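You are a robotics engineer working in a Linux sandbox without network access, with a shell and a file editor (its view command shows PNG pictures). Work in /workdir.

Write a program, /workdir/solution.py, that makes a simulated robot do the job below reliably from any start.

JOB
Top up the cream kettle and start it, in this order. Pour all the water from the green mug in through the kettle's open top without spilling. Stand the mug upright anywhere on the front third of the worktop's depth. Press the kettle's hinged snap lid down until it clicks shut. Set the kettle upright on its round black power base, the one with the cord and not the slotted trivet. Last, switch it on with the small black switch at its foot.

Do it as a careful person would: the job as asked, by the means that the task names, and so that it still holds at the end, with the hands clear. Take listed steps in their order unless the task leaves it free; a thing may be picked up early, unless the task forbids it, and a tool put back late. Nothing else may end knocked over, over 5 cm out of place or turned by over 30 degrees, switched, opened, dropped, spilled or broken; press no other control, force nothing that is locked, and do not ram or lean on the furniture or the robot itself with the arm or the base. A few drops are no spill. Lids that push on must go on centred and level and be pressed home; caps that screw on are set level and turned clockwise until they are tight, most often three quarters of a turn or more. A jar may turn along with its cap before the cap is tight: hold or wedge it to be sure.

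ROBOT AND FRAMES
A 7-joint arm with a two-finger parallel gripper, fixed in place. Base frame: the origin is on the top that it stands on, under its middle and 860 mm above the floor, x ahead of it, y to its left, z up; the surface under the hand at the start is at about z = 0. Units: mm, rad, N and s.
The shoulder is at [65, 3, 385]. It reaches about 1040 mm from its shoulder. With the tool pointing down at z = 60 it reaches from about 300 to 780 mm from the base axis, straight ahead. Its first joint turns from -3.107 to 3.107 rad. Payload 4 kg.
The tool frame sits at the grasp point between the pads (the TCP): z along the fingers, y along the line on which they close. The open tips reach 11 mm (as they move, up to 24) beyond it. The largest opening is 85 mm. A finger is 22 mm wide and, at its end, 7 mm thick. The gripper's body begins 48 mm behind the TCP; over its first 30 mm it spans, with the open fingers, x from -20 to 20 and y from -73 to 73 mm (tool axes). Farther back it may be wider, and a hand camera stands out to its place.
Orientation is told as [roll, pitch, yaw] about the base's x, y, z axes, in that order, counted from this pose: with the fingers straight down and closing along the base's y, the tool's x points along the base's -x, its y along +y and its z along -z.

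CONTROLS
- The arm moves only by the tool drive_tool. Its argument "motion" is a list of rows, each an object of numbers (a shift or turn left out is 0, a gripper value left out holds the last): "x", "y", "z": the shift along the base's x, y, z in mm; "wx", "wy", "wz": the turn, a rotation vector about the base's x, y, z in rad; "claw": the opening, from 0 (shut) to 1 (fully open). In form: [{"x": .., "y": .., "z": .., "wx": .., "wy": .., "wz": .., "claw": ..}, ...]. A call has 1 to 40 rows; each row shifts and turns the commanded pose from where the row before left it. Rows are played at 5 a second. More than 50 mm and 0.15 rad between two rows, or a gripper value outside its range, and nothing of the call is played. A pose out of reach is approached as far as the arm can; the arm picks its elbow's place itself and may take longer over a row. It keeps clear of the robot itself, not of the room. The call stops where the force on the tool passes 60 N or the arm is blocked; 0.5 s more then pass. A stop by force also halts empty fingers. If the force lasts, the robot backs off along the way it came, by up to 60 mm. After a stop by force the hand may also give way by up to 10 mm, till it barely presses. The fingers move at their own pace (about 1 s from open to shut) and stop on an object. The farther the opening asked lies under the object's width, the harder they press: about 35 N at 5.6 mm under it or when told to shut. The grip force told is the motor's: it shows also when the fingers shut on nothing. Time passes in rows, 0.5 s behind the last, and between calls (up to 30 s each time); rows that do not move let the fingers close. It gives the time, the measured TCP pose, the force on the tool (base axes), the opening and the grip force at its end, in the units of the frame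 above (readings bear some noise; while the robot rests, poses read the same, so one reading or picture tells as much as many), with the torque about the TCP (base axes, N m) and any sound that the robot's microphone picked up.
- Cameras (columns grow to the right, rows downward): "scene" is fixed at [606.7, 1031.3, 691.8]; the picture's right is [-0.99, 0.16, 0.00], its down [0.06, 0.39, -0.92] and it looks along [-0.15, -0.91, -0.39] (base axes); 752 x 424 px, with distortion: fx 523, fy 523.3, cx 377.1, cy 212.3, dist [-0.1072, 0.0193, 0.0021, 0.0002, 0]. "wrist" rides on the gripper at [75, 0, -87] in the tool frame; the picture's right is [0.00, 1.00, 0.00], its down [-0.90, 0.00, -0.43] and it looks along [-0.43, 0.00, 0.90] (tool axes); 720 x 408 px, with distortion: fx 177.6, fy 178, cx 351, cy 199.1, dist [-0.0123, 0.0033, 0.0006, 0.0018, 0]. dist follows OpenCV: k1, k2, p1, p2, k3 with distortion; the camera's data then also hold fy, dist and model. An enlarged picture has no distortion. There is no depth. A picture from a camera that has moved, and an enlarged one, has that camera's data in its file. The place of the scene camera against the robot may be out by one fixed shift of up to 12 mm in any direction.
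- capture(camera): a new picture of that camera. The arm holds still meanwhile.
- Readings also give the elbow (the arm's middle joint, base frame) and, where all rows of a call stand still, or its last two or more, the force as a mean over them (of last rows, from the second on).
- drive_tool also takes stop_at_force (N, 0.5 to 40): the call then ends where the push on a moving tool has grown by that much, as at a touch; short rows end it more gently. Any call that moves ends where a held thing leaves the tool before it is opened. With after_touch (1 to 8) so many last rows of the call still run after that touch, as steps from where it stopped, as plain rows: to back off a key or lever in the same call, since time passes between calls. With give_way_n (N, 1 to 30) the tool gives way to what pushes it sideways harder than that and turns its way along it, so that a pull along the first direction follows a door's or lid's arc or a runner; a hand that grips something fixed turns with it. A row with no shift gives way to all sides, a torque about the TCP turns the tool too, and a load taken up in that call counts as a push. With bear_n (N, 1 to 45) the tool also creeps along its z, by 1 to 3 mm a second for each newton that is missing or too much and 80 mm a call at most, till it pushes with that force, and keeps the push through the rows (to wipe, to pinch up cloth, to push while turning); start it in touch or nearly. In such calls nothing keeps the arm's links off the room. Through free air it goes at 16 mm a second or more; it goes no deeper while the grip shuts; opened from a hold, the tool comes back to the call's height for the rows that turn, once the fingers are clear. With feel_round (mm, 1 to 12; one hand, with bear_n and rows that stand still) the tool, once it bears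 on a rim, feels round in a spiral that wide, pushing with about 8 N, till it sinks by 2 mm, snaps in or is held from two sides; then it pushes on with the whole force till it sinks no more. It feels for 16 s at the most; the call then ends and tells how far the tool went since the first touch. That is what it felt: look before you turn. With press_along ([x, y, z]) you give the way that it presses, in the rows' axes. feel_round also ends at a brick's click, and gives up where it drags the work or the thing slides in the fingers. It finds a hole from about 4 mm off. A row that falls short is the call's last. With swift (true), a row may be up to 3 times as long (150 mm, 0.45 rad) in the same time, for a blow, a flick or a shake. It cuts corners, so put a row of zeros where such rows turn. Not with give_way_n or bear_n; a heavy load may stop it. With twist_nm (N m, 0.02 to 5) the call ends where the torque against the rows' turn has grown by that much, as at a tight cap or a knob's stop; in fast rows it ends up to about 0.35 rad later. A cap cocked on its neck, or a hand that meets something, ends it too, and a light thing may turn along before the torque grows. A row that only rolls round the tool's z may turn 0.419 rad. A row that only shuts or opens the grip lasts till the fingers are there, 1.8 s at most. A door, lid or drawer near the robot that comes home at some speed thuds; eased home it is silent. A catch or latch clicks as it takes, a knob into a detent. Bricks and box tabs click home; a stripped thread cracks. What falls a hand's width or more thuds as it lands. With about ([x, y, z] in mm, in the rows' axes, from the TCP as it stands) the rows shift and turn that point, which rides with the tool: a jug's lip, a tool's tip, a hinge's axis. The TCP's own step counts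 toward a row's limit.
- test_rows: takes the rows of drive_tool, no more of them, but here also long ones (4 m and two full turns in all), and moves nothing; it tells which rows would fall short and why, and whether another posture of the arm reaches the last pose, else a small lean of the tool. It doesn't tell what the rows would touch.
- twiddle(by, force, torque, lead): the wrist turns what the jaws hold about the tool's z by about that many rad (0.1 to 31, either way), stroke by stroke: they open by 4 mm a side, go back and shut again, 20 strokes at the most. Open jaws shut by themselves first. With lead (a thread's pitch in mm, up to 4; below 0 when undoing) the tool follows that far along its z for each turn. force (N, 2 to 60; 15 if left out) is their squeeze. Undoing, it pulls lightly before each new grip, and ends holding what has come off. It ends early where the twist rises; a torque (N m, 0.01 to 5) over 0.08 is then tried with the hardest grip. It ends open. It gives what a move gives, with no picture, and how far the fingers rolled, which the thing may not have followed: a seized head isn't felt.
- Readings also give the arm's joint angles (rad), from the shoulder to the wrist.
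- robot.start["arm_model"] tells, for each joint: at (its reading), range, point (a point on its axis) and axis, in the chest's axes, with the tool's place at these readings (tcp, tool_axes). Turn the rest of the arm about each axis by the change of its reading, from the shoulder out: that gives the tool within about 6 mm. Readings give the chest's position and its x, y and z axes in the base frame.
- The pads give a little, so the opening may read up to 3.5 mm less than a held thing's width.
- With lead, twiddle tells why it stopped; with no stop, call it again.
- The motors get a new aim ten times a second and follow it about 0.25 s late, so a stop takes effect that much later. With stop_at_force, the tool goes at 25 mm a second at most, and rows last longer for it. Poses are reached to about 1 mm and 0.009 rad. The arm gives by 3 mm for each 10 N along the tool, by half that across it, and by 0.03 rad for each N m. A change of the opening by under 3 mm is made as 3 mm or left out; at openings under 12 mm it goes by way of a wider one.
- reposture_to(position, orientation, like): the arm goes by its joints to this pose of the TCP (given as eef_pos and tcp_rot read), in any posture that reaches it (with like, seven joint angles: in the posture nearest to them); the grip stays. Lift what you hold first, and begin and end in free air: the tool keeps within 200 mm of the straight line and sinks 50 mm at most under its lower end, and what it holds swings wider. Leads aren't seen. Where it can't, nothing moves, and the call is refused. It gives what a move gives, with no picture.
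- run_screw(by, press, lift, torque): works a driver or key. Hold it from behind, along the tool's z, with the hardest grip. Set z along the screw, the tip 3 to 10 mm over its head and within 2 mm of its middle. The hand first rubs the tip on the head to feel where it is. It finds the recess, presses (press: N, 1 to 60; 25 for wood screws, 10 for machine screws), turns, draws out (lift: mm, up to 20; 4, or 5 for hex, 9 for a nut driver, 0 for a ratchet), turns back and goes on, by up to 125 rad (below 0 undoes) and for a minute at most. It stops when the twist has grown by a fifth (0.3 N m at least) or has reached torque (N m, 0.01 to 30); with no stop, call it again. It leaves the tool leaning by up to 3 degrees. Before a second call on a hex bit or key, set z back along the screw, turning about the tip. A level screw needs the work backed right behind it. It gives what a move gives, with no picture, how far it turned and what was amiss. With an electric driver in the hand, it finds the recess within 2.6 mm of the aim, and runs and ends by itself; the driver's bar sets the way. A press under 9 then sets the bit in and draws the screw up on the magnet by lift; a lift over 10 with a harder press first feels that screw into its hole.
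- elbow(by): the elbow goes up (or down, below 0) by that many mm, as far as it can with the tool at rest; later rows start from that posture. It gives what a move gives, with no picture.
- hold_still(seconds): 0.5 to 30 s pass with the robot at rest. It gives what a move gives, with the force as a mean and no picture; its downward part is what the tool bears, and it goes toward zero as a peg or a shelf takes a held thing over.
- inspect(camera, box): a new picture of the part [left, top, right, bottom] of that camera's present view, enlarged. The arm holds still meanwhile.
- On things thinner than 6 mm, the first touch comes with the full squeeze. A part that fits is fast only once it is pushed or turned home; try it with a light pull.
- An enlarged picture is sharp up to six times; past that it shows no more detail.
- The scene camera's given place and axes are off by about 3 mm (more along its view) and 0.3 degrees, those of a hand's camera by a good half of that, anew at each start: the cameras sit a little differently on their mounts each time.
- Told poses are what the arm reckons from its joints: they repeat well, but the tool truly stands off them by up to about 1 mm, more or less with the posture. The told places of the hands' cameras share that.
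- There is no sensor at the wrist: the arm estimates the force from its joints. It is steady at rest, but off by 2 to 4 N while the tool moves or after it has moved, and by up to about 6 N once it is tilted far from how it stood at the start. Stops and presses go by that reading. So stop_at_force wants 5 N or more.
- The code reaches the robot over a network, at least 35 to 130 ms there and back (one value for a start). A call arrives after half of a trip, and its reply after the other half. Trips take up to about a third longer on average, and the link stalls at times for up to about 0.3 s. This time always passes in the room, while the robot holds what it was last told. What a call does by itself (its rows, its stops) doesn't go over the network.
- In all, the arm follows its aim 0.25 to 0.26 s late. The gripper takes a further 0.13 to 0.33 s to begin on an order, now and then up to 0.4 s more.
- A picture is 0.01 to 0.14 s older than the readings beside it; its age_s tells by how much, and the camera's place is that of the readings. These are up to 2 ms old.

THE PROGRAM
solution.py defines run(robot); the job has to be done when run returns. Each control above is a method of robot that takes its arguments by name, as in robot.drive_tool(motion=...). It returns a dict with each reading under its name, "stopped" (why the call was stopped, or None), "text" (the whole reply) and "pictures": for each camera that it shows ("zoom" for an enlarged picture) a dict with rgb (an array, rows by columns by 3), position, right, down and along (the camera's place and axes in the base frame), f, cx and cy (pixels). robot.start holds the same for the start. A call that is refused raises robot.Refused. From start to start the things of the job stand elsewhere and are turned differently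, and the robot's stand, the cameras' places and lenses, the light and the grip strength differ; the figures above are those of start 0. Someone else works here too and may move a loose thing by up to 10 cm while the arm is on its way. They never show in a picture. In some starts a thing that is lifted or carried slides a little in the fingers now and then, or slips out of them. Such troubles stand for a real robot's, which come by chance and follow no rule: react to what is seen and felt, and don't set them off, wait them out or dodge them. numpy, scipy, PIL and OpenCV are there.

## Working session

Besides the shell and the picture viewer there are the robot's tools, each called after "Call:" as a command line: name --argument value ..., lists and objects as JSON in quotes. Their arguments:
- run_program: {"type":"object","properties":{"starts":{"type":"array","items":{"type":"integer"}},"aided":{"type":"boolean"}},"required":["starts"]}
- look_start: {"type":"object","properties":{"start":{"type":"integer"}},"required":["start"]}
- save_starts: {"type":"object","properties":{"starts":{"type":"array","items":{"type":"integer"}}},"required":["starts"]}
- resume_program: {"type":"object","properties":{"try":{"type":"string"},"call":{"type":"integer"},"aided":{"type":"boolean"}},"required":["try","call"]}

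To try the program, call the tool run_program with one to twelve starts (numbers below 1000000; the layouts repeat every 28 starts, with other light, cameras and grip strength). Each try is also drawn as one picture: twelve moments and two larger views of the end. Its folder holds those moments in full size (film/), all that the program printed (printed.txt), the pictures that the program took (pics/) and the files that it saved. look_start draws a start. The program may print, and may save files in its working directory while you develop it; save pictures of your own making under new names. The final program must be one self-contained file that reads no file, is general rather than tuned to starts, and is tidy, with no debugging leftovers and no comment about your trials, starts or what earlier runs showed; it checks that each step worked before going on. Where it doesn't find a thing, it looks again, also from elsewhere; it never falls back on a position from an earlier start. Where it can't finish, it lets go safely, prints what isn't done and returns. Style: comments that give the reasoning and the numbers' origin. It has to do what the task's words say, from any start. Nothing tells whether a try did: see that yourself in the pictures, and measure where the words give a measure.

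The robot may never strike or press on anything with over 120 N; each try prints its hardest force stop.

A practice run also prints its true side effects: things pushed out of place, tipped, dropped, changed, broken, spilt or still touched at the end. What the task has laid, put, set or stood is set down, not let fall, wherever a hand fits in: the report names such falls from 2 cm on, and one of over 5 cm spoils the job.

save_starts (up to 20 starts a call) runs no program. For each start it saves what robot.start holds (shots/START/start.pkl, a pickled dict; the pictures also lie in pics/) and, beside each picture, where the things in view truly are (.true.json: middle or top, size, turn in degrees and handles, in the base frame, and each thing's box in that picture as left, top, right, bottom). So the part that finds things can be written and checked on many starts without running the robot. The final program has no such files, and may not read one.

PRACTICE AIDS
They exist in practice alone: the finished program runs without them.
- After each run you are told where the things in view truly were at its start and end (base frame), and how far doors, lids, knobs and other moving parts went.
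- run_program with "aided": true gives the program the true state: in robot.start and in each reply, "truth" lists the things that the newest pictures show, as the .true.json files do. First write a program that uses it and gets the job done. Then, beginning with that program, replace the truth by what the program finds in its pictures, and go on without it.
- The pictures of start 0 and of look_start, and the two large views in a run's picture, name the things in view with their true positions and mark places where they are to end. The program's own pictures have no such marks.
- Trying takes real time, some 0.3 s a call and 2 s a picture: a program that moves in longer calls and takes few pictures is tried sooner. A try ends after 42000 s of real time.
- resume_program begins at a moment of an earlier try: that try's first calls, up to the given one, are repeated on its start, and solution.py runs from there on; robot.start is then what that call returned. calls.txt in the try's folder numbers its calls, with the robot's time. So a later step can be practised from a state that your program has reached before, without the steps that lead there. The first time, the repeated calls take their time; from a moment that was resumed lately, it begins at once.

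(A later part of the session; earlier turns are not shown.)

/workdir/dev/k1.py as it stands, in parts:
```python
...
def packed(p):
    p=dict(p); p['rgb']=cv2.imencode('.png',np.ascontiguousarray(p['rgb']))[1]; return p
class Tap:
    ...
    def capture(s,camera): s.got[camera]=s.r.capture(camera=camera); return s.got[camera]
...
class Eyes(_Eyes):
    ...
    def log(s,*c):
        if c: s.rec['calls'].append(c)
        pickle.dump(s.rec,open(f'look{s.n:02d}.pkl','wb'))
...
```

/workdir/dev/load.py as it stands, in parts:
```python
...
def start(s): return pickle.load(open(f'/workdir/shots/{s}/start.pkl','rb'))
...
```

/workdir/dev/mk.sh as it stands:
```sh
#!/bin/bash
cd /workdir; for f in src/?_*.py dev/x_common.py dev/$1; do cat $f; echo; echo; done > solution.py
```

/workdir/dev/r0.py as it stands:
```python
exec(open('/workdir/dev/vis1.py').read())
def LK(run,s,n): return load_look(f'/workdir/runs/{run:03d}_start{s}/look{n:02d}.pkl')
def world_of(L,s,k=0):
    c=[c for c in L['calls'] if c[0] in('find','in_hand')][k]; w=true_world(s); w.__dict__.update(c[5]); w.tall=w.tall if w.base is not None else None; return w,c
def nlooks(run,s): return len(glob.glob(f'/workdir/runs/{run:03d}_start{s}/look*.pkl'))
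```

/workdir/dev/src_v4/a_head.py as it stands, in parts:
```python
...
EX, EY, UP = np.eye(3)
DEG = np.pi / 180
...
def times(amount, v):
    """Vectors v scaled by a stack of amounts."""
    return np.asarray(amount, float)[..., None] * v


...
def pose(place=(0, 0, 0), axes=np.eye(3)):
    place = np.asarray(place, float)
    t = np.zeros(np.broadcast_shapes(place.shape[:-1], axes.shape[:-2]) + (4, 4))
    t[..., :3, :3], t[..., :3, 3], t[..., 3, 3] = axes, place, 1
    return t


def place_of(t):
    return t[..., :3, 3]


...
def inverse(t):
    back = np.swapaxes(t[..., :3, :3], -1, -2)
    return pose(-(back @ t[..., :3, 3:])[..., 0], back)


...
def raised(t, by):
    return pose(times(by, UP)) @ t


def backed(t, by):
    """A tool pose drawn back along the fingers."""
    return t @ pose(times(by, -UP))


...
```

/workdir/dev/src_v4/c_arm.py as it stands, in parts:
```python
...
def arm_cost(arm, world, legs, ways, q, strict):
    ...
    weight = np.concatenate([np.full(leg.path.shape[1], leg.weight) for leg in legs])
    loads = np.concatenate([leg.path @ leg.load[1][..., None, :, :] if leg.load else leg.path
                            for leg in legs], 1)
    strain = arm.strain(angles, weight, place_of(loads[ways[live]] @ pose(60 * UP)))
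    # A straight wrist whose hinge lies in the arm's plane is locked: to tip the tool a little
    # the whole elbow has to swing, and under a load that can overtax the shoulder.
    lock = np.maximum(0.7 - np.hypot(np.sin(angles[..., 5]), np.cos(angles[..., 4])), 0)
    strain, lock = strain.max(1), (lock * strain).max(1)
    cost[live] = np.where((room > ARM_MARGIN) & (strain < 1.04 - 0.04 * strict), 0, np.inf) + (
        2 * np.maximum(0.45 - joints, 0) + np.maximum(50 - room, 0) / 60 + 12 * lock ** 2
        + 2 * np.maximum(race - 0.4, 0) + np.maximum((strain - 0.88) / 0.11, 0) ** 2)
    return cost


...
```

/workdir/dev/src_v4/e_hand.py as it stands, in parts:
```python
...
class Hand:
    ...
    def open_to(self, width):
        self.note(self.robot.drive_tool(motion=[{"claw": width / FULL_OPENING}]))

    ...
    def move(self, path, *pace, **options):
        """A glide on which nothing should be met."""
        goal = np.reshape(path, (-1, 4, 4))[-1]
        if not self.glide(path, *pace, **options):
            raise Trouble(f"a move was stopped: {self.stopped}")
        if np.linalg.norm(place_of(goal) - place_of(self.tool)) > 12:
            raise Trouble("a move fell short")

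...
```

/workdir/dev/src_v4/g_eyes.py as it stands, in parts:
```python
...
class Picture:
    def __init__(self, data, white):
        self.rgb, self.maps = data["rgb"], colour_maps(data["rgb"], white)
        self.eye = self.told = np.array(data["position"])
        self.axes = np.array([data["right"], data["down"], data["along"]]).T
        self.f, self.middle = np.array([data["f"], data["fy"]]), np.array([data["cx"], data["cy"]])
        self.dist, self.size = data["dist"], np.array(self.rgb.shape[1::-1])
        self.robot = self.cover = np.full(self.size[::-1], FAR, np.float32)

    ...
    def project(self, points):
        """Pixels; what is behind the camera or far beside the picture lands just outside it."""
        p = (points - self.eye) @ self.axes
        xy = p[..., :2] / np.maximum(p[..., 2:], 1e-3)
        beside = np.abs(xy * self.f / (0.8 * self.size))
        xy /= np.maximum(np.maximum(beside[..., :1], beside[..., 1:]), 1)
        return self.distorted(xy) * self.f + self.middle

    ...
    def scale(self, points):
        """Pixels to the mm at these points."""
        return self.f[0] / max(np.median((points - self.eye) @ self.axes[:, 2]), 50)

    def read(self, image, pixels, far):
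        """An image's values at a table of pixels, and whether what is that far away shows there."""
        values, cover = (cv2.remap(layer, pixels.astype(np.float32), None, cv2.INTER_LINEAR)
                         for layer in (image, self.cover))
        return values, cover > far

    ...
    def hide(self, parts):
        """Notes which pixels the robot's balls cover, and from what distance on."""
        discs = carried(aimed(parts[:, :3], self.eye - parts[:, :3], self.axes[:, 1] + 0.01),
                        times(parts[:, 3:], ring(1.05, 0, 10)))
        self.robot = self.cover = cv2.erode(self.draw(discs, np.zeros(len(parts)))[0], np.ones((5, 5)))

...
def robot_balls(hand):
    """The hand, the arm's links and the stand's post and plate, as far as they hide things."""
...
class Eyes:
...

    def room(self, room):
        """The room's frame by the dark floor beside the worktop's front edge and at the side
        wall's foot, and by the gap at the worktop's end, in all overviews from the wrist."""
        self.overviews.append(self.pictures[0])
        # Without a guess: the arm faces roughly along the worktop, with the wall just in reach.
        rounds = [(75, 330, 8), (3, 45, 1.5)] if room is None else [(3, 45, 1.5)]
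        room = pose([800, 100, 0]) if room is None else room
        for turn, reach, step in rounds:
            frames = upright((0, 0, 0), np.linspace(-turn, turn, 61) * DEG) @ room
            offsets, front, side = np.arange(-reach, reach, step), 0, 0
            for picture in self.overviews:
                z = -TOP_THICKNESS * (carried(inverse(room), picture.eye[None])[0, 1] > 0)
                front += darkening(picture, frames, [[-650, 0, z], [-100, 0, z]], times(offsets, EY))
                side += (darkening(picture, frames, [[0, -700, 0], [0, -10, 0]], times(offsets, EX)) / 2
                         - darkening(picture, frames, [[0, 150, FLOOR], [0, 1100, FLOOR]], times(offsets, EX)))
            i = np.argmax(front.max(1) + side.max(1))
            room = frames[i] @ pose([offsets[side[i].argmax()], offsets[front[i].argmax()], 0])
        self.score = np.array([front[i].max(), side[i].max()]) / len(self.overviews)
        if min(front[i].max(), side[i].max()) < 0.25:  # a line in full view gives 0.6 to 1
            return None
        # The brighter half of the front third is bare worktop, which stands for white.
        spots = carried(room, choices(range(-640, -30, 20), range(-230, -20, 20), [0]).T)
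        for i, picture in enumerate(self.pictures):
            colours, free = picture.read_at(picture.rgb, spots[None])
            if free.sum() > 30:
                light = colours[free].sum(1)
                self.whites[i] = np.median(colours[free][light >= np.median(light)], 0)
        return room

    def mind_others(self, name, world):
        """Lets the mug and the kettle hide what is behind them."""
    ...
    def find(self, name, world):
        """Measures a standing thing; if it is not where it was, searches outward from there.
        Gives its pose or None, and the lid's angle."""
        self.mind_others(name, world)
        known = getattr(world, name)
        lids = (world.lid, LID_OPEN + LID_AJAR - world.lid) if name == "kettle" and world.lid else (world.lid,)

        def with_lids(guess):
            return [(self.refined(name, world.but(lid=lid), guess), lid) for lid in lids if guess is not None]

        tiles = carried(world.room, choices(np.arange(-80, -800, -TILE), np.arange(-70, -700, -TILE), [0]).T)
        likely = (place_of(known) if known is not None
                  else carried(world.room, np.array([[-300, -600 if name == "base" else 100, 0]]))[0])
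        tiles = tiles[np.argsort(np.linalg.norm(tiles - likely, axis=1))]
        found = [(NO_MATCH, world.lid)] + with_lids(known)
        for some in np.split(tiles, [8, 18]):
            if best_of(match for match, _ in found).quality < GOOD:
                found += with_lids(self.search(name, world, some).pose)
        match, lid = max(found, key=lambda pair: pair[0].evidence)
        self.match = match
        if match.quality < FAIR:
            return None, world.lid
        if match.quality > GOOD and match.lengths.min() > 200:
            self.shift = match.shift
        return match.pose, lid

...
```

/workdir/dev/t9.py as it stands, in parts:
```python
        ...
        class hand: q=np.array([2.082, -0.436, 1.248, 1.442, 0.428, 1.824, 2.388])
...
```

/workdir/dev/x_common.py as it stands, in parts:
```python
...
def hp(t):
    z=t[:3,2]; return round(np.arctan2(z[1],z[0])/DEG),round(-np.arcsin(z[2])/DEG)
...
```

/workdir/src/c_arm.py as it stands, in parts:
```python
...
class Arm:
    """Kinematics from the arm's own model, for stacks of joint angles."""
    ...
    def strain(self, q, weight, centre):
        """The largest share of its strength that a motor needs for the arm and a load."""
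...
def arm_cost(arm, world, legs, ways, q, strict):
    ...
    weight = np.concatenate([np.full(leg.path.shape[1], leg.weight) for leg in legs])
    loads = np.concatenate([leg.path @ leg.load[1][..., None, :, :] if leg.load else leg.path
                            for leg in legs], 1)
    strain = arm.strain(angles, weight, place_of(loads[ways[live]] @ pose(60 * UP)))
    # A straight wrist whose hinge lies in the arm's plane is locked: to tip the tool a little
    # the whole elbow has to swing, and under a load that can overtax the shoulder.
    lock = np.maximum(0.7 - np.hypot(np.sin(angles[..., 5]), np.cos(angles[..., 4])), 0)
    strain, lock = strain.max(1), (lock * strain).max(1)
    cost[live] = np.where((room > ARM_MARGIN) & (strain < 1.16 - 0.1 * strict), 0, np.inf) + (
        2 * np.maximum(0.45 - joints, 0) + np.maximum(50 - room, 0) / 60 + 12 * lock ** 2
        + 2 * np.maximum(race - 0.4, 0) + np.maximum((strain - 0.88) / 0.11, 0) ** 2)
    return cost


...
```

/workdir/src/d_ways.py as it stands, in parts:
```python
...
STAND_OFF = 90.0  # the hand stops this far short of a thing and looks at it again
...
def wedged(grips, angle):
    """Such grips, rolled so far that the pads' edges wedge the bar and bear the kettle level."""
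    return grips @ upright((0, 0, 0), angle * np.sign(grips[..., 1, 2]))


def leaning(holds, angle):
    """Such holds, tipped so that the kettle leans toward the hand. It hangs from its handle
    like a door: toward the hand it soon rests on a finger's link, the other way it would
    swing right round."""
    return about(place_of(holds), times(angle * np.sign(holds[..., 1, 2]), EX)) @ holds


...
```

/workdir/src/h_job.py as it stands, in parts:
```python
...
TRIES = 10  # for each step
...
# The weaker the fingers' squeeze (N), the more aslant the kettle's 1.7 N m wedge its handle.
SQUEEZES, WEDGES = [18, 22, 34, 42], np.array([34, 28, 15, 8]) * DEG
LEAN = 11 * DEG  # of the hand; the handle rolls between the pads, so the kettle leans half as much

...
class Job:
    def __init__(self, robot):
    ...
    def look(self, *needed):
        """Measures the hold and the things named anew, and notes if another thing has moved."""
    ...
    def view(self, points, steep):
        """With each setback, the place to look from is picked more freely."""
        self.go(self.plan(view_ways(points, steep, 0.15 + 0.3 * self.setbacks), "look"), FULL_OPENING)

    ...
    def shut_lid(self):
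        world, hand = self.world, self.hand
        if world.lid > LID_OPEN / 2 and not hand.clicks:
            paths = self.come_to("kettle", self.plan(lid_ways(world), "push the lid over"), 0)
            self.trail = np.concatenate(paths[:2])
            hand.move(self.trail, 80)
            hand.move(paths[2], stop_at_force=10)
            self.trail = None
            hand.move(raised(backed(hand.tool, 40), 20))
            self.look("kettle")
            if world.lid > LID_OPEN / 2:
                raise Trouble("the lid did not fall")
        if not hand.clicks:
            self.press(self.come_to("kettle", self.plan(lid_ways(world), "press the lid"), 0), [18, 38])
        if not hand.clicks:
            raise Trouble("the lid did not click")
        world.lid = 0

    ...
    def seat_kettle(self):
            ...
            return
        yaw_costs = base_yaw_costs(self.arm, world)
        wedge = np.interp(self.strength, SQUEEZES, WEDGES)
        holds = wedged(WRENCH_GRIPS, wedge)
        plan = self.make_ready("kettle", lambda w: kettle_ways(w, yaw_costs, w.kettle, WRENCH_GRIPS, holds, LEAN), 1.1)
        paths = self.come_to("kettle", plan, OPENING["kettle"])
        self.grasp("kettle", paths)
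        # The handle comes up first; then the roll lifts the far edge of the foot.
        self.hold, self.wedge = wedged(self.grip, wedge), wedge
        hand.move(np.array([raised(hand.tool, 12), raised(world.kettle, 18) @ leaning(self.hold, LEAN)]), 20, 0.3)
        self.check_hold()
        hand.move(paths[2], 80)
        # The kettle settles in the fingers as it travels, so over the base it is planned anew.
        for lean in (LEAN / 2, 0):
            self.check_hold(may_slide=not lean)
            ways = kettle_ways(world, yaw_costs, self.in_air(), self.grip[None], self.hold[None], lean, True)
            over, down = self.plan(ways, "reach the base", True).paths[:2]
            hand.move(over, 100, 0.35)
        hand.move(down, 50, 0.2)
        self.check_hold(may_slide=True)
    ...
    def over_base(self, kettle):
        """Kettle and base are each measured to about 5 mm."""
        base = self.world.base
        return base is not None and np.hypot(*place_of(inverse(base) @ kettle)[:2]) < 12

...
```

View /workdir/view/a.png

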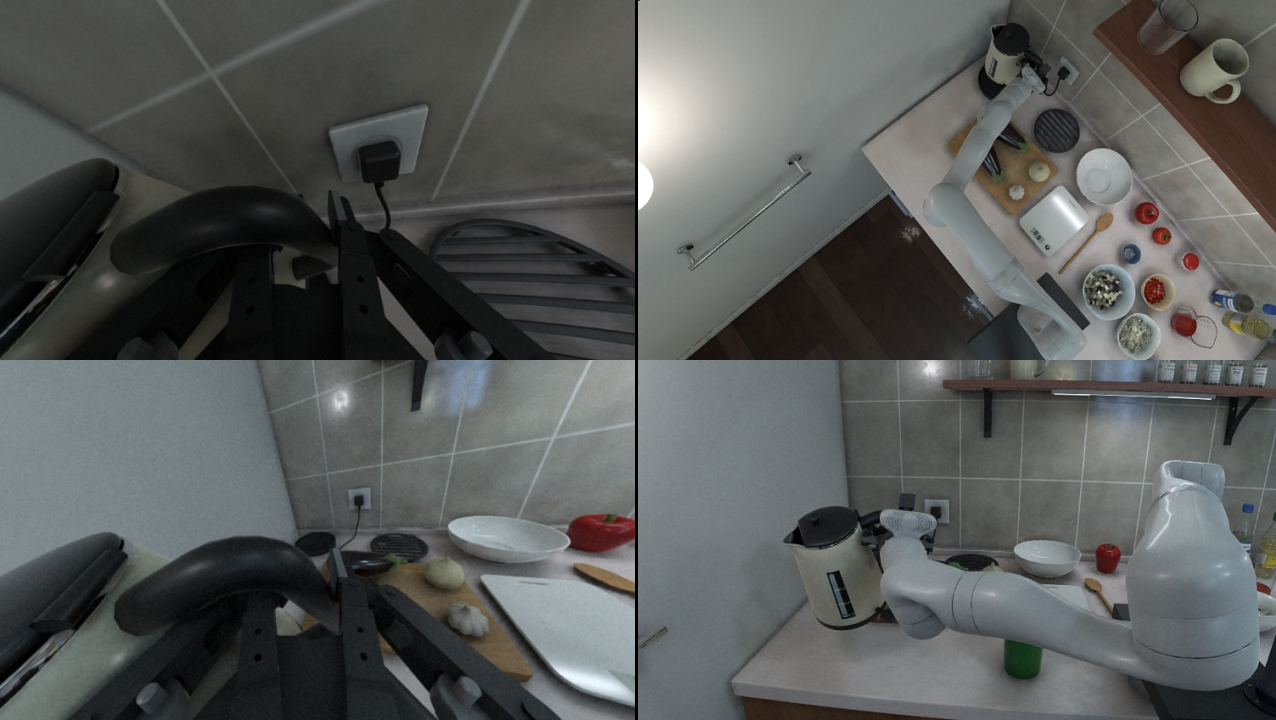

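```bash
cd /workdir && export OMP_NUM_THREADS=1 OPENBLAS_NUM_THREADS=1 && cat > dev/t30.py <<'PY'
exec(open('/workdir/dev/r0.py').read())
import re
for d in sorted(sum([glob.glob('/workdir/runs/%s*'%a) for a in sys.argv[1:]],[])):
    run,s=map(int,re.findall(r'(\d+)_start(\d+)',d)[0]); arm=Arm(start(s%28)); out=[]; grip=None
    for n in range(1,nlooks(run,s)+1):
        L=LK(run,s,n)
        for c in L['calls']:
            if c[0]=='find' and c[1]=='kettle' and L['by'][-3:-1]==['seat_kettle','come_to']:
                if out: break
                grip=inverse(c[4])@backed(L['tool'],-STAND_OFF); out.append(str(hp(grip)))
            if c[0]=='in_hand' and c[1]=='kettle' and L['by'][-2]=='check_hold' and c[4] is not None and len(out)<5:
                h=inverse(c[4])@L['tool']; out.append('%s toolDip %d w%.0f st%.2f'%(hp(h),hp(L['tool'])[1],L['width'],arm.strain(L['q'],15,place_of(c[4]@pose(60*UP)))))
    print(s,s%28,*out,sep=' | ',flush=True)
PY
python3 dev/t30.py 042; grep -n "LOOK" runs/042_start660/spy.txt | grep check_hold | sed -n 5,7p
```

```text
644 | 0 | (90, 21) | (88, 13) toolDip 10 w37 st0.82 | (87, 12) toolDip 10 w38 st0.84 | (85, 11) toolDip 7 w40 st0.90 | (88, 14) toolDip 11 w40 st0.93
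647 | 3 | (89, 21) | (90, 11) toolDip 10 w40 st0.79 | (94, 8) toolDip 10 w46 st0.75 | (89, 5) toolDip 3 w46 st0.81 | (90, 5) toolDip 5 w46 st0.86
648 | 4 | (89, 21) | (79, 20) toolDip 10 w33 st0.47 | (79, 21) toolDip 10 w35 st0.49 | (82, 24) toolDip 16 w35 st0.88 | (89, 29) toolDip 24 w34 st0.92
650 | 6 | (89, 12) | (81, 9) toolDip 1 w31 st0.57 | (79, 21) toolDip 1 w36 st0.56
652 | 8 | (89, 21) | (82, 17) toolDip 10 w35 st0.79 | (78, 19) toolDip 10 w37 st0.81 | (79, 19) toolDip 13 w37 st0.96 | (86, 24) toolDip 19 w37 st1.00
653 | 9 | (89, 21) | (84, 14) toolDip 10 w33 st0.66 | (83, 16) toolDip 10 w36 st0.73 | (81, 17) toolDip 10 w38 st0.93 | (88, 23) toolDip 17 w38 st0.97
655 | 11 | (89, 21) | (78, 19) toolDip 10 w31 st0.47 | (79, 26) toolDip 10 w34 st0.48 | (83, 30) toolDip 21 w32 st0.91 | (85, 30) toolDip 30 w32 st0.95
656 | 12 | (90, 21) | (89, 11) toolDip 10 w40 st0.80 | (89, 11) toolDip 10 w40 st0.83 | (87, 9) toolDip 6 w41 st0.81 | (89, 10) toolDip 9 w41 st0.83
657 | 13 | (90, 30) | (80, 27) toolDip 19 w30 st0.95 | (79, 33) toolDip 20 w32 st0.92
659 | 15 | (89, 21) | (83, 17) toolDip 10 w33 st0.46 | (80, 20) toolDip 10 w36 st0.47 | (82, 22) toolDip 14 w36 st0.96 | (88, 27) toolDip 22 w36 st0.99
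660 | 16 | (89, 21) | (80, 19) toolDip 10 w29 st0.84 | (81, 29) toolDip 10 w32 st0.90 | (79, 19) toolDip 10 w30 st0.92 | (80, 27) toolDip 10 w33 st0.90
661 | 17 | (89, 21) | (77, 20) toolDip 10 w31 st0.93 | (79, 26) toolDip 10 w34 st0.90 | (81, 27) toolDip 20 w34 st1.00 | (82, 19) toolDip 10 w32 st0.58
81:    LOOK 20 call 93 seat_kettle>check_hold>look
84:    LOOK 21 call 96 seat_kettle>check_hold>look
125:    LOOK 30 call 144 seat_kettle>check_hold>look
```

```bash
cd /workdir && cat dev/k1.py; cat dev/tru.py; grep -h "switch_on drive.*click\|press drive.*click\|shut_lid drive.*click" runs/04[02]_*/spy.txt runs/039*/spy.txt | sed 's/^ *[0-9]* \([a-z_]*\) .*as much */\1 /' | sort | uniq -c | cut -c1-150; for s in 650 657 660 661 659 644 647; do echo $s $(grep "LOOK.*seat_kettle>come_to" runs/042_start$s/spy.txt | head -1) $(grep "LOOK.*find_base" runs/042_start$s/spy.txt | head -1) $(grep -m1 "seat_kett drive" runs/042_start$s/spy.txt | cut -c40-90); done
```

```text
exec(open('/workdir/dev/tru.py').read())
def packed(p):
    p=dict(p); p['rgb']=cv2.imencode('.png',np.ascontiguousarray(p['rgb']))[1]; return p
class Tap:
    def __init__(s,r): s.r=r; s.got={}
    def capture(s,camera): s.got[camera]=s.r.capture(camera=camera); return s.got[camera]
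_Eyes=Eyes
class Eyes(_Eyes):
    def __init__(s,robot,hand): s.spy=robot; super().__init__(Tap(robot),hand); s.n=0; s.W=true_world(START); s.T={}
    def say(s,*a): print('   ',*a,file=s.spy.f,flush=True)
    def look(s):
        super().look(); g=s.robot.got; s.T=merged(g['wrist'],g['scene']); s.n+=1; h=s.hand
        s.rec=dict(pics={c:packed(g[c]['pictures'][c]) for c in g},tool=h.tool,q=h.q,width=h.width,T=s.T,calls=[],call=s.spy.n,by=[f.name for f in __import__('traceback').extract_stack()[-5:-1]],state=dict(whites=list(s.whites),mounts=list(s.mounts),shift=s.shift))
        s.log(); s.say('LOOK',s.n,'call',s.spy.n,'>'.join(s.rec['by'][-3:]))
    def log(s,*c):
        if c: s.rec['calls'].append(c)
        pickle.dump(s.rec,open(f'look{s.n:02d}.pkl','wb'))
    def told(s,kind,name,w,p,t0,*x):
        g=getattr(w,name); t=truth_pose(s.T,name,g if kind=='in_hand' else None); m=s.match
        s.log(kind if kind!='watch' else 'find',name,g,w.lid,p,{k:v for k,v in w.__dict__.items() if k!='tall'},t)
        f=lambda a,b:'-' if a is None or b is None else '%s %s'%(gap_between(a,b)[0].round().astype(int),(gap_between(a,b)[1]/DEG).round().astype(int))
        if kind!='watch' or p is not g or m.quality<.1 and m.lengths.sum()>100 or t is not None and np.linalg.norm(place_of(t)-place_of(p))>8:
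            s.say(kind,name,'at',None if p is None else place_of(p).round().astype(int),'chg',f(g,p),'ERR',f(t,p),'q %.2f'%m.quality,None if m.lengths is None else m.lengths.round().astype(int),'%.1fs'%(time.process_time()-t0),*x)
    def room(s,g):
        r=super().room(g); s.log('room',g,r); s.say('room',None if r is None else np.r_[place_of(inverse(s.W.room)@r)[:2],wrapped(yaw_of(r)-yaw_of(s.W.room))/DEG].round(1)); return r
    def find(s,name,w):
        t=time.process_time(); p,lid=super().find(name,w); s.told('find',name,w,p,t,'lid %.0f'%(lid/DEG)); return p,lid
    def watch(s,name,w):
        t=time.process_time(); p=super().watch(name,w); s.told('watch',name,w,p,t); return p
    def in_hand(s,name,w):
        t=time.process_time(); p=super().in_hand(name,w); s.told('in_hand',name,w,p,t,'tilt',None if p is None else round(tilt_of(p)/DEG)); return p
_plan=best_way
def best_way(arm,world,ways,*a,**k):
    t=time.process_time(); p=_plan(arm,world,ways,*a,**k); print('    plan',sys._getframe(1).f_code.co_name,sys._getframe(2).f_code.co_name,p and '%.2f'%p.cost,'%.1fs'%(time.process_time()-t),file=SPY.f); return p
_Trouble=Trouble
class Trouble(_Trouble):
    def __init__(s,m): super().__init__(m); print('    TROUBLE',m,file=SPY.f,flush=True)
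_run=run
def run(robot):
    global SPY
    SPY=Spy(robot); t=time.time()
    try: _run(SPY)
    finally: print('calls',SPY.n,'real %.0f cpu %.0f'%(time.time()-t,time.process_time())); SPY.f.close()
STR={546:28,550:38,555:19,513:20,522:19,530:22,551:40,552:22,519:22,515:39,517:38,535:35}
def _pour(s): s.strength=STR.get(START,28)
Job.pour=_pour; Job.stand_mug=Job.shut_lid=lambda s:None
_wi=World.__init__
def _winit(s): _wi(s); s.lid=0
World.__init__=_winit
_room=Eyes.room
def _r(s,g):
    r=_room(s,g); return s.W.room if r is None else r
Eyes.room=_r
# ---- truth poses (dev only)
from scipy.optimize import least_squares
def truth_pose(T,name,guess=None):
    t=T.get(name if name!='base' else 'kettle base')
    if t is None: return None
    if name=='base':
        if 'top' not in t: return None
        return upright(np.array(t['top'])*[1,1,0],0)
    off,zc,hd={'mug':(19,47.5,[72.8,0,56]),'kettle':(31.33,98,[125.3,0,113])}[name]
    y=t['yaw']*DEG; g=upright(np.array(t['centre'])-off*heading(y)-zc*UP,y)
    if t['tilt']==0 and name=='mug': return g
    if guess is not None and t['tilt']>20: g=guess
    A=[[off,0,zc],hd]; B=[t['centre'],t['handles'][0]]
    if name=='kettle':
        for k,a in (('kettle lid',[61.5,0,199]),('kettle switch',[36,-62.4,22])):
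            if k in T: A.append(a); B.append(T[k]['pivot'])
    A=np.array(A,float); B=np.array(B,float)
    P=lambda x: pose(x[:3])@about(place_of(g),x[3:]/100)@g
    def res(x):
        p=P(x); r=[(carried(p,A)-B).ravel(),[(tilt_of(p)/DEG-t['tilt'])*(.3 if t['tilt'] else 1)],[wrapped(yaw_of(p)-y)/DEG*(.7 if t['tilt']<60 else 0)]]
        r.append(gap_between(guess if guess is not None else g,p)[1]/DEG*.03)
        return np.concatenate(r)
    return P(least_squares(res,np.full(6,.01)).x)
def merged(*replies):
    T={}
    for r in replies:
        for t in r.get('truth',[]):
            if t['name']=='mug' and t['centre'][2]==628: continue
            if t['name']=='kettle base' and 'top' not in t: T['base body']=t; continue
            T[t['name']]=t
    return T
      1   138 switch_on drive 291.4 [ 690 -421   88] F [-1  2 -2] w 0.0 28  click 
     24 shut_lid click 
     17 switch_on click 
      1 switch_on click, click, click 
650 LOOK 23 call 105 seat_kettle>come_to>look LOOK 21 call 92 clear_base>find_base>look 3] F [ 2 -2 -2] w 24.2 38
657 LOOK 40 call 205 seat_kettle>come_to>look LOOK 34 call 154 clear_base>find_base>look 59] F [ 0 0 -1] w 4.4 42
660 LOOK 19 call 87 seat_kettle>come_to>look LOOK 17 call 73 clear_base>find_base>look ] F [1 0 2] w 23.9 41
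661 LOOK 19 call 89 seat_kettle>come_to>look LOOK 17 call 77 clear_base>find_base>look ] F [0 0 2] w 24.4 36
659 LOOK 21 call 104 seat_kettle>come_to>look LOOK 17 call 73 clear_base>find_base>look 2] F [ 1 3 -1] w 24.1 34
644 LOOK 25 call 127 seat_kettle>come_to>look LOOK 21 call 101 clear_base>find_base>look 2] F [ 1 -3 1] w 24.0 26
647 LOOK 19 call 87 seat_kettle>come_to>look LOOK 17 call 73 clear_base>find_base>look ] F [-1 0 1] w 23.9 20
```

```bash
cd /workdir && f=$(ls runs/*/pics/*zoom*.json 2>/dev/null | grep -v true | head -3); for x in $f; do echo $x; cat $x | tr -d ' \n' | cut -c1-500; echo; python3 -c "
from PIL import Image; print(Image.open('${x%.json}.png').size)"; done; grep -rn "inspect(" dev/*.py | head -5 | cut -c1-220; cat dev/vis1.py | head -30
```

```text
runs/004_start3/pics/001_zoom.json
{"position":[462.4,652.3,582.7],"right":[-0.9921,-0.1255,0.0],"down":[-0.0524,0.4142,-0.9087],"along":[0.1141,-0.9015,-0.4175],"f":856.6,"cx":524.3,"cy":80.2,"age_s":0.039}

(752, 421)
runs/004_start3/pics/002_zoom.json
{"position":[462.4,652.3,582.7],"right":[-0.9921,-0.1255,0.0],"down":[-0.0524,0.4142,-0.9087],"along":[0.1141,-0.9015,-0.4175],"f":2376.8,"cx":832.5,"cy":-91.6,"age_s":0.032}

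(752, 421)
runs/004_start3/pics/003_zoom.json
{"position":[462.4,652.3,582.7],"right":[-0.9921,-0.1255,0.0],"down":[-0.0524,0.4142,-0.9087],"along":[0.1141,-0.9015,-0.4175],"f":2298.2,"cx":821.8,"cy":-489.4,"age_s":0.025}

(752, 421)
dev/exp_base.py:57:        return s.upd(s.r.inspect(camera=c,box=[int(max(0,uv[0]-h)),int(max(0,uv[1]-h)),int(min(W,uv[0]+h)),int(min(Hh,uv[1]+h))]))
exec(open('/workdir/dev/vis0.py').read())
class FakeHand:
    def __init__(s,arm,L): s.arm=arm; s.tool=L['tool']; s.q=L['q']; s.width=L['width']
def true_white(p,W):
    P=Picture(p,128); pts=carried(W.room,choices(np.arange(-640,-30,20),np.arange(-230,-20,20),[0]).T); px=P.project(pts)[None]
    c=P.read(P.rgb,px,0)[0][0]; c=c[c.sum(1)>0]; c=c[np.argsort(c.sum(1))[len(c)//2:]]; return np.median(c,0)
def runs(pat):
    for d in sorted(glob.glob(pat)):
        s=int(d.split('start')[1]); arm=Arm(start(s%28)); W=true_world(s); fs=sorted(glob.glob(d+'/look*.pkl'))
        if not fs: continue
        L=load_look(fs[0]); white={c:true_white(L['pics'][c],W) for c in('wrist','scene')}
        yield s,arm,W,white,fs
def pics(L,arm,white):
    P=[Picture(L['pics'][c],white[c]) for c in('wrist','scene')]; B=robot_balls(FakeHand(arm,L))
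    for p in P: p.hide(B)
    return P
def show(P,mesh=None,k=2,crop=True,maps=False):
    im=(np.clip(P.maps[...,[2,0,1]]*[.5,1,1],0,1)*255).astype(np.uint8) if maps else (255*(P.rgb[:,:,::-1]/255.)**.7).astype(np.uint8)
    im=cv2.resize(im,None,fx=k,fy=k,interpolation=cv2.INTER_CUBIC); m=cv2.resize(np.uint8(P.cover<FAR),None,fx=k,fy=k,interpolation=cv2.INTER_NEAREST); im[(m>cv2.erode(m,None))]=(255,200,0)
    if mesh is not None:
        o=P.outline(mesh)
        if len(o.points)>3: fr=P.read_at(P.rgb,o.points[None])[1][0]; o=Outline(o.points[fr],o.across[fr],o.colours[fr],o.length)
        if len(o.points)<3: return im
        px=(P.project(o.points)+.5)*k-.5
        for p,c in zip(px,o.colours): cv2.circle(im,tuple(np.rint(p).astype(int)),1,[(0,255,0),(0,255,255),(255,0,255),(255,255,255)][c],-1)
        if crop: a=np.maximum(px.min(0)-30,0).astype(int); b=(px.max(0)+30).astype(int); im=im[a[1]:b[1],a[0]:b[0]]
    return im
mug_mesh=lambda:MUG_MESH
base_mesh=lambda:BASE_MESH
class FakeRobot:
```

```bash
cd /workdir && python3 - <<'PY'
def sub(f,a,b,n=1):
    s=open(f).read(); assert s.count(a)==n,(f,a,s.count(a)); open(f,'w').write(s.replace(a,b))
J='src/h_job.py'; G='src/g_eyes.py'
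sub('src/c_arm.py',"strain < 1.16 - 0.1 * strict","strain < 1.04 - 0.04 * strict")
sub(G,'''        self.f, self.middle = np.array([data["f"], data["fy"]]), np.array([data["cx"], data["cy"]])
        self.dist, self.size = data["dist"], np.array(self.rgb.shape[1::-1])
''','''        self.f, self.middle = np.array([data["f"], data.get("fy", data["f"])]), np.array([data["cx"], data["cy"]])
        self.dist, self.size = data.get("dist", [0] * 5), np.array(self.rgb.shape[1::-1])
''')
sub(G,"beside = np.abs(xy * self.f / (0.8 * self.size))","beside = np.abs(xy * self.f / (0.8 * self.size + np.abs(self.middle - self.size / 2)))")
sub(G,'''    def room(self, room):''','''    def close_up(self, thing):
        """The wrist's picture, and an enlarged part of the scene's round a thing that is in view."""
        wrist, scene = self.pictures
        middle = place_of(thing @ pose(100 * UP))[None]
        box = np.clip(scene.project(middle) + times([-190, 190], scene.scale(middle) * np.array([1.2, 1])), 0, scene.size)
        if np.ptp(box, axis=0).min() > 40:
            reply = self.robot.inspect(camera="scene", box=box.astype(int).ravel().tolist())
            scene = Picture(reply["pictures"]["zoom"], self.whites[1])
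            scene.eye = scene.told + self.shift
            scene.hide(robot_balls(self.hand))
        return [wrist, scene]

    def room(self, room):''')
sub(G,'''        self.mind_others(name, world)
        thing, swings = getattr(world, name), name == "kettle"
''','''        self.mind_others(name, world)
        thing, swings = getattr(world, name), name == "kettle"
        self.close_up(thing)
''')
sub(J,'''        self.hold, self.wedge = wedged(self.grip, wedge), wedge
        hand.move(np.array([raised(hand.tool, 12), raised(world.kettle, 18) @ leaning(self.hold, LEAN)]), 20, 0.3)
''','''        self.hold, self.wedge = wedged(self.grip, wedge), wedge
        hand.open_to(WEDGE_OPENING)
        hand.move(np.array([world.kettle @ self.hold, raised(world.kettle, 18) @ leaning(self.hold, LEAN)]), 20, 0.3)
''')
sub(J,'''SQUEEZES, WEDGES = [18, 22, 34, 42], np.array([34, 28, 15, 8]) * DEG
''','''SQUEEZES, WEDGES = [18, 22], np.array([34, 28]) * DEG
WEDGE_OPENING = 36.0
''')
sub(J,'''        self.look("kettle")
        if not self.over_base(world.kettle):''','''        self.look("kettle")
        self.eyes.close_up(world.kettle)
        if not self.over_base(world.kettle):''')
for f in ('dev/log.py','dev/k1.py'):
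    sub(f,"s.got[camera]=s.r.capture(camera=camera); return s.got[camera]\n","s.got[camera]=s.r.capture(camera=camera); return s.got[camera]\n    def inspect(s,**k):\n        r=s.r.inspect(**k); s.eyes.rec['pics']['zoom']=packed(r['pictures']['zoom']); s.eyes.log(); return r\n")
    sub(f,"super().__init__(Tap(robot),hand);","super().__init__(Tap(robot),hand); s.robot.eyes=s;")
sub('dev/k1.py',"STR={","STR={650:38,657:42,660:41,661:36,659:34,644:26,647:20,")
PY
cat dev/vis0.py | grep -n "def load_look" -A6; grep -n "LOOK" runs/042_start650/spy.txt | sed -n 19,23p;  grep -n "LOOK" runs/042_start660/spy.txt | sed -n 15,18p; sed -n 30,50p dev/vis1.py; dev/mk.sh k1.py
```

```text
76:    LOOK 19 call 77 run>shut_lid>look
79:    LOOK 20 call 81 shut_lid>come_to>look
88:    LOOK 21 call 92 clear_base>find_base>look
91:    LOOK 22 call 97 clear_base>find_base>look
117:    LOOK 23 call 105 seat_kettle>come_to>look
56:    LOOK 15 call 60 run>shut_lid>look
59:    LOOK 16 call 63 shut_lid>come_to>look
68:    LOOK 17 call 73 clear_base>find_base>look
71:    LOOK 18 call 79 clear_base>find_base>look
class FakeRobot:
    def capture(s,camera): return {'pictures':{camera:s.pics[camera]}}
def eyes_on(E,L,arm):
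    E.hand=FakeHand(arm,L); E.robot.pics=L['pics']; E.look()
def start_look(s):
    st=start(s); return dict(pics=st['pictures'],tool=pose(st['eef_pos'],Rotation.from_euler('xyz',st['tcp_rot']).as_matrix()@FINGERS_DOWN),q=np.array(st['joint angles']),width=st['grip_width'])
def room_err(W,r):
    if r is None: return None
    return np.r_[place_of(inverse(W.room)@r)[:2],wrapped(yaw_of(r)-yaw_of(W.room))/DEG].round(1)
```

Call:
resume_program --try "042_start660" --call 71 --aided true

```text
start 660: the program ran to its end; ended at 255 s after 68 calls; force stops 0; side effects: none; picture: runs/043_start660/film.png
truly, at the start (base frame, mm): mug middle [305.0, 18.0, 48.0], turned -47.0 degrees; kettle middle [573.0, 8.0, 98.0], turned -7.0 degrees; kettle lid middle [595.0, 6.0, 256.0], turned to 81.9 degrees (shut 0.0, open 82.0); kettle base top [717.0, -496.0, 17.0], turned -180.0 degrees; kettle switch middle [586.0, -90.0, 22.0], turned to -0.0 degrees (shut 0.0, open 14.0); tumbler middle [400.0, -560.0, 626.0], turned 180.0 degrees; mug middle [260.0, -560.0, 628.0], turned 155.0 degrees; onion middle [345.0, -350.0, 61.0], turned -180.0 degrees; garlic bulb middle [340.0, -240.0, 48.0], turned -180.0 degrees
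truly, at the end (base frame, mm): mug middle [248.0, -34.0, 48.0], turned -60.0 degrees; kettle middle [695.0, -514.0, 114.0], turned -149.0 degrees; kettle lid middle [719.0, -500.0, 215.0], turned to -0.0 degrees (shut 0.0, open 82.0); kettle switch middle [626.0, -443.0, 29.0], turned to 14.0 degrees (shut 0.0, open 14.0); aubergine middle [520.0, -350.0, 62.0], turned -168.0 degrees; kettle base middle [717.0, -496.0, 12.0], turned 160.0 degrees; aubergine middle [499.0, -235.0, 63.0], turned 172.0 degrees; kettle base plug middle [550.0, -631.0, 160.0], turned -180.0 degrees; kettle base cord middle [575.0, -604.0, 38.0]; wooden board middle [470.0, -290.0, 11.0], turned -177.0 degrees; trivet middle [420.0, -525.0, 9.0], turned -180.0 degrees; onion middle [345.0, -350.0, 61.0], turned -180.0 degrees; garlic bulb middle [340.0, -240.0, 48.0], turned -180.0 degrees; top wide drawer middle [612.0, -96.0, -128.0], slid to 0.0 (shut 0.0, open 380.0)
truly, parts that move: kettle lid turns from 0 (shut) to 82 (open) degrees: 81.9 at the start, -0 to 81.9 on the way, -0 at the end; kettle switch turns from 0 (shut) to 14 (open) degrees: -0 at the start, -0 to 14 on the way, 14 at the end; kitchen scale tare button slides from 0 (shut) to 2 (open) mm: -0 at the start, -0 to -0 on the way, -0 at the end; top wide drawer slides from 0 (shut) to 380 (open) mm: 0 at the start, 0 to 0 on the way, 0 at the end
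Done.
calls 68 real 190 cpu 24
```

Call:
resume_program --try "042_start650" --call 90 --aided true

```text
start 650: the program ran to its end; ended at 1223 s after 642 calls; force stops 0; side effects: none; picture: runs/044_start650/film.png
truly, at the start (base frame, mm): mug middle [370.0, 28.0, 48.0], turned -172.0 degrees; kettle middle [669.0, -26.0, 98.0], turned -161.0 degrees; worktop top [114.0, -32.0, 0.0], turned 180.0 degrees; kettle lid middle [649.0, -33.0, 256.0], turned to 81.9 degrees (shut 0.0, open 82.0); kettle base top [784.0, -538.0, 17.0], turned 102.0 degrees; kettle switch middle [615.0, 57.0, 22.0], turned to -0.0 degrees (shut 0.0, open 14.0); tumbler middle [450.0, -560.0, 626.0], turned 180.0 degrees; mug middle [310.0, -560.0, 628.0], turned 155.0 degrees; onion middle [395.0, -350.0, 61.0], turned 180.0 degrees; garlic bulb middle [390.0, -240.0, 48.0], turned 180.0 degrees; aubergine middle [549.0, -235.0, 63.0], turned 172.0 degrees; aubergine middle [569.0, -350.0, 62.0], turned -168.0 degrees
truly, at the end (base frame, mm): mug middle [317.0, -34.0, 48.0], turned -103.0 degrees; kettle middle [648.0, -81.0, 98.0], turned -168.0 degrees; kettle lid middle [676.0, -75.0, 199.0], turned to -0.0 degrees (shut 0.0, open 82.0); kettle switch middle [604.0, 8.0, 22.0], turned to 0.0 degrees (shut 0.0, open 14.0); aubergine middle [549.0, -235.0, 63.0], turned 172.0 degrees; garlic bulb middle [390.0, -240.0, 48.0], turned 180.0 degrees; wooden board middle [520.0, -290.0, 11.0], turned -177.0 degrees; top wide drawer middle [662.0, -96.0, -128.0], slid to 0.0 (shut 0.0, open 380.0); aubergine middle [569.0, -350.0, 62.0], turned -168.0 degrees; onion middle [395.0, -350.0, 61.0], turned 180.0 degrees; kitchen scale tare button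 middle [170.0, -199.0, 19.0], slid to -0.0 (shut 0.0, open 2.0); kitchen scale middle [225.0, -285.0, 9.0], turned 180.0 degrees
truly, parts that move: kettle lid turns from 0 (shut) to 82 (open) degrees: 81.9 at the start, -0 to 81.9 on the way, -0 at the end; kettle switch turns from 0 (shut) to 14 (open) degrees: -0 at the start, -0 to -0 on the way, 0 at the end; kitchen scale tare button slides from 0 (shut) to 2 (open) mm: -0 at the start, -0 to -0 on the way, -0 at the end; top wide drawer slides from 0 (shut) to 380 (open) mm: 0 at the start, 0 to 0 on the way, 0 at the end
Trying to set the kettle on its base: there is no clear way to reach the base.
Trying to set the kettle on its base: there is no clear way to reach the base.
Trying to set the kettle on its base: there is no clear way to reach the base.
Trying to set the kettle on its base: there is no clear way to reach the base.
Trying to set the kettle on its base: there is no clear way to reach the base.
Trying to set the kettle on its base: a move was stopped: stopped in row 5: the force on the tool changed by as much as was asked; the commanded pose now lies on the row's line, as far along as the tool got.
Trying to set the kettle on its base: there is no clear way to reach the base.
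Trying to set the kettle on its base: there is no clear way to reach the base.
Trying to set the kettle on its base: there is no clear way to reach the base.
Trying to set the kettle on its base: there is no clear way to reach the base.
Not done: set the kettle on its base; switch it on
calls 642 real 1610 cpu 153
```

```bash
cd /workdir && export OMP_NUM_THREADS=1 OPENBLAS_NUM_THREADS=1 && cat > dev/t31.py <<'PY'
exec(open('/workdir/dev/r0.py').read())
import re
for d in sorted(sum([glob.glob('/workdir/runs/%s*'%a) for a in sys.argv[1:]],[])):
    run,s=map(int,re.findall(r'(\d+)_start(\d+)',d)[0]); arm=Arm(start(s%28)); out=[]; grip=None
    for n in range(1,nlooks(run,s)+1):
        L=LK(run,s,n)
        for c in L['calls']:
            if c[0]=='find' and c[1]=='kettle' and L['by'][-3:-1]==['seat_kettle','come_to']:
                grip=inverse(c[4])@backed(L['tool'],-STAND_OFF); out.append('\n '+str(hp(grip)))
            if c[0]=='in_hand' and c[1]=='kettle' and L['by'][-2]=='check_hold' and c[4] is not None:
                t=c[6] if c[6] is not None else c[4]; h=inverse(t)@L['tool']; out.append('%s est%s tool %d w%.0f st%.2f err%.0f'%(hp(h),hp(inverse(c[4])@L['tool']),hp(L['tool'])[1],L['width'],arm.strain(L['q'],15,place_of(t@pose(60*UP))),np.hypot(*(place_of(t)-place_of(c[4]))[:2])))
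    print(run,s,s%28,*out[:16],sep=' | ',flush=True)
PY
python3 dev/t31.py 043 044; grep -v LOOK runs/044_start650/spy.txt | grep -A12 -m1 "grasp drive" | cut -c1-200;  grep "plan make_ready" runs/044_start650/spy.txt | head -30 | awk '{printf "%s ",$4}'
```

```text
43 | 660 | 16 | 
 (89, 21) | (83, 14) est(83, 14) tool 10 w40 st0.85 err3 | (81, 14) est(80, 15) tool 10 w42 st0.89 err2 | (86, 12) est(86, 13) tool 10 w40 st0.96 err3 | (87, 12) est(87, 14) tool 13 w40 st0.95 err5
44 | 650 | 6 | 
 (89, 12) | (86, 4) est(86, 5) tool 1 w40 st0.58 err2 | (83, 4) est(84, 5) tool 1 w42 st0.56 err1 | 
 (89, 12) | (82, 6) est(83, 7) tool 2 w40 st0.57 err5 | (78, 8) est(77, 10) tool 1 w44 st0.56 err4 | 
 (89, 12) | (83, 5) est(84, 7) tool 1 w39 st0.59 err5 | (81, 7) est(83, 9) tool 1 w44 st0.58 err6 | 
 (89, 12) | (85, 5) est(85, 5) tool 1 w39 st0.61 err1 | (82, 5) est(82, 5) tool 1 w42 st0.53 err3 | 
 (88, 12) | (82, 6) est(82, 7) tool 1 w40 st0.66 err4 | (78, 9) est(77, 11) tool 1 w44 st0.63 err5 | 
 (89, 12)
  25 grasp drive 213.3 [554  18 141] F [0 1 0] w 46.4 0   
  26 grasp drive 217.5 [585 -65 123] F [-1  1 -1] w 46.4 0   
  27 seat_kett drive 219.1 [585 -66 123] F [ 1 -1  0] w 24.6 37   [(kettle, [[667, -25, 98], -159, 0])]
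  28 run drive 220.4 [584 -65 123] F [-1 -1  0] w 36.7 0   
  29 seat_kett drive 224.0 [586 -66 138] F [  0  -3 -15] w 39.8 18   [(kettle, [[664, -22, 105], -156, 4])]
  30 look captu [(kettle, [[664, -22, 104], -156, 4])]
  32 in_hand inspe [(kettle, [[664, -22, 105], -156, 4])]
    in_hand kettle at [691 -17   6] chg [-12  24  -3] [7 2 3] ERR [ 1 -2  1] [-1 -1  0] q 0.26 [2730 1026] 0.2s tilt 4
  33 seat_kett drive 229.2 [585 -64 275] F [  0  -2 -18] w 42.5 25   [(kettle, [[662, -15, 242], -153, 3])]
  35 look captu [(kettle, [[661, -15, 242], -153, 3])]
  36 in_hand inspe [(kettle, [[661, -15, 242], -153, 4])]
    in_hand kettle at [689  -8 144] chg [-3  6 -1] [0 0 2] ERR [ 0 -1  1] [ 0  0 -1] q 0.29 [2754 1025] 0.2s tilt 4
    plan plan seat_kettle None 0.1s
1.82 0.10 2.18 0.16 2.13 0.16 2.26 0.17 2.08 0.10 2.20 0.11 1.75 0.11 2.03 0.11 None 0.12 2.18 1.98 0.13 2.20 0.06 2.12 0.07 1.87 0.06 None 0.07 None 
```

```bash
cd /workdir && export OMP_NUM_THREADS=1 OPENBLAS_NUM_THREADS=1 && grep "LOOK.*check_hold" runs/044_start650/spy.txt | head -2; python3 dev/t27.py 44 650 $(grep "LOOK.*check_hold" runs/044_start650/spy.txt | sed -n 2p | awk '{print $2}') 5.5 2>&1 | cut -c1-220
```

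```text
    LOOK 7 call 31 seat_kettle>check_hold>look
    LOOK 8 call 35 seat_kettle>check_hold>look
q [ 1.2   1.6   1.31  1.76  0.21  0.68 -2.47] hold [121.55  11.59 127.43] (84, 5) thing [689.21  -7.61 143.99] -153.30545068644983 3.6745407279946214
yaws [125. 130. 135. 140. 145. 150. 155. 160. 165. 170. 175. 180. 185. 190. 195. 200. 205. 210. 215. 220. 225.]
21
0 reach [0 0 0 0 0 0 0 0 0 0 1 1 1 1 1 1 1 1 1 1 1] 
 hand [-37. -18.   1.  21.  42.  63.  84. 105. 104.  95.  85.  76.  67.  55.  44.  33.  22.  12.   3.  -5. -13.]
 load [37. 37. 38. 37. 37. 36. 37. 37. 38. 37. 37. 36. 37. 37. 38. 37. 37. 36. 28. 20. 12.]
1 reach [0 0 0 0 0 0 0 0 0 0 1 1 1 1 1 1 1 1 1 1 1] 
 hand [-36. -18.   2.  22.  42.  63.  75.  78.  80.  67.  55.  44.  35.  30.  30.  30.  21.  13.   3.  -5. -13.]
 load [37. 37. 38. 37. 37. 36. 37. 37. 38. 37. 37. 36. 37. 37. 38. 37. 37. 36. 28. 20. 12.]
2 reach [0 0 0 0 0 0 0 0 0 0 0 1 1 1 1 1 1 1 1 1 1] 
 hand [-36. -18.   2.  22.  40.  40.  41.  45.  40.  33.  25.  19.  15.  12.  13.  13.  16.   9.   2.  -7. -15.]
3 reach [0 0 0 0 0 0 0 0 0 1 1 1 1 1 1 1 1 1 1 1 1] 
 hand [-94. -69. -42. -15.  14.  43.  41.  33.  26.  21.  17.  17.  17.  18.  21.  21.  11.  -1.  -7. -13. -20.]
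room [ -1.  -1.  -1.  -1.  -1.  -1.  -1.  -1.  -1.  -1.  -1.  14.  12.   9.  10.  10.   8.  -4.  -1. -10. -18.]
11 180 spare 0.38 clear [80. 80. 80. 80. 74. 48. 30. 22. 24. 36. 56. 73. 80. 80. 61. 16. 39. 41. 25.] strain 1.11
12 -175 spare 0.38 clear [80. 80. 80. 80. 78. 54. 34. 23. 31. 47. 62. 74. 80. 80. 58. 11. 36. 44. 33.] strain 1.07
13 -170 spare 0.37 clear [80. 80. 80. 80. 80. 59. 36. 27. 36. 50. 63. 76. 80. 80. 54.  6. 35. 44. 43.] strain 1.05
14 -165 spare 0.34 clear [80. 80. 80. 80. 80. 59. 39. 33. 45. 56. 66. 74. 80. 80. 53.  4. 41. 44. 50.] strain 1.03
15 -160 spare 0.3 clear [80. 80. 80. 80. 80. 61. 43. 41. 54. 62. 68. 72. 80. 80. 55.  7. 41. 44. 53.] strain 1.02
16 -155 spare 0.25 clear [80. 80. 80. 80. 80. 63. 48. 48. 61. 68. 70. 71. 76. 80. 54.  5. 38. 44. 53.] strain 1.01
```

```bash
cd /workdir && cat > dev/k4.py <<'PY'
exec(open('/workdir/dev/k1.py').read())
LEAN=0*DEG; TRIES=2
PY
dev/mk.sh k4.py; for s in 661 659 657 647 655; do echo $s $(grep "LOOK.*find_base" runs/042_start$s/spy.txt | awk '{print $4}'); done
```

```text
661 77 82 141 146
659 73 78
657 154 160 178 184
647 73 79
655 73 79
```

Call:
resume_program --try "042_start650" --call 90 --aided true

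```text
start 650: the program ran to its end; ended at 307 s after 67 calls; force stops 0; side effects: none; picture: runs/045_start650/film.png
truly, at the start (base frame, mm): mug middle [370.0, 28.0, 48.0], turned -172.0 degrees; kettle middle [669.0, -26.0, 98.0], turned -161.0 degrees; worktop top [114.0, -32.0, 0.0], turned 180.0 degrees; kettle lid middle [649.0, -33.0, 256.0], turned to 81.9 degrees (shut 0.0, open 82.0); kettle base top [784.0, -538.0, 17.0], turned 102.0 degrees; kettle switch middle [615.0, 57.0, 22.0], turned to -0.0 degrees (shut 0.0, open 14.0); tumbler middle [450.0, -560.0, 626.0], turned 180.0 degrees; mug middle [310.0, -560.0, 628.0], turned 155.0 degrees; onion middle [395.0, -350.0, 61.0], turned 180.0 degrees; garlic bulb middle [390.0, -240.0, 48.0], turned 180.0 degrees; aubergine middle [549.0, -235.0, 63.0], turned 172.0 degrees; aubergine middle [569.0, -350.0, 62.0], turned -168.0 degrees
truly, at the end (base frame, mm): mug middle [317.0, -34.0, 48.0], turned -103.0 degrees; kettle middle [758.0, -550.0, 114.0], turned -163.0 degrees; worktop top [114.0, -32.0, 0.0], turned 180.0 degrees; kettle lid middle [785.0, -543.0, 215.0], turned to -0.0 degrees (shut 0.0, open 82.0); kettle switch middle [708.0, -466.0, 29.0], turned to 14.0 degrees (shut 0.0, open 14.0); aubergine middle [569.0, -350.0, 62.0], turned -168.0 degrees; kettle base cord middle [633.0, -548.0, 51.0]; kettle base plug middle [600.0, -631.0, 160.0], turned 180.0 degrees; kettle base middle [784.0, -538.0, 12.0], turned 82.0 degrees; aubergine middle [549.0, -235.0, 63.0], turned 172.0 degrees; wooden board middle [520.0, -290.0, 11.0], turned -177.0 degrees; trivet middle [470.0, -525.0, 9.0], turned 180.0 degrees; onion middle [395.0, -350.0, 61.0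], turned 180.0 degrees; garlic bulb middle [390.0, -240.0, 48.0], turned 180.0 degrees; top wide drawer middle [662.0, -96.0, -128.0], slid to 0.0 (shut 0.0, open 380.0)
truly, parts that move: kettle lid turns from 0 (shut) to 82 (open) degrees: 81.9 at the start, -0 to 81.9 on the way, -0 at the end; kettle switch turns from 0 (shut) to 14 (open) degrees: -0 at the start, -0 to 14 on the way, 14 at the end; top wide drawer slides from 0 (shut) to 380 (open) mm: 0 at the start, 0 to 0 on the way, 0 at the end; kitchen scale tare button slides from 0 (shut) to 2 (open) mm: -0 at the start, -0 to -0 on the way, -0 at the end
Done.
calls 67 real 205 cpu 38
```

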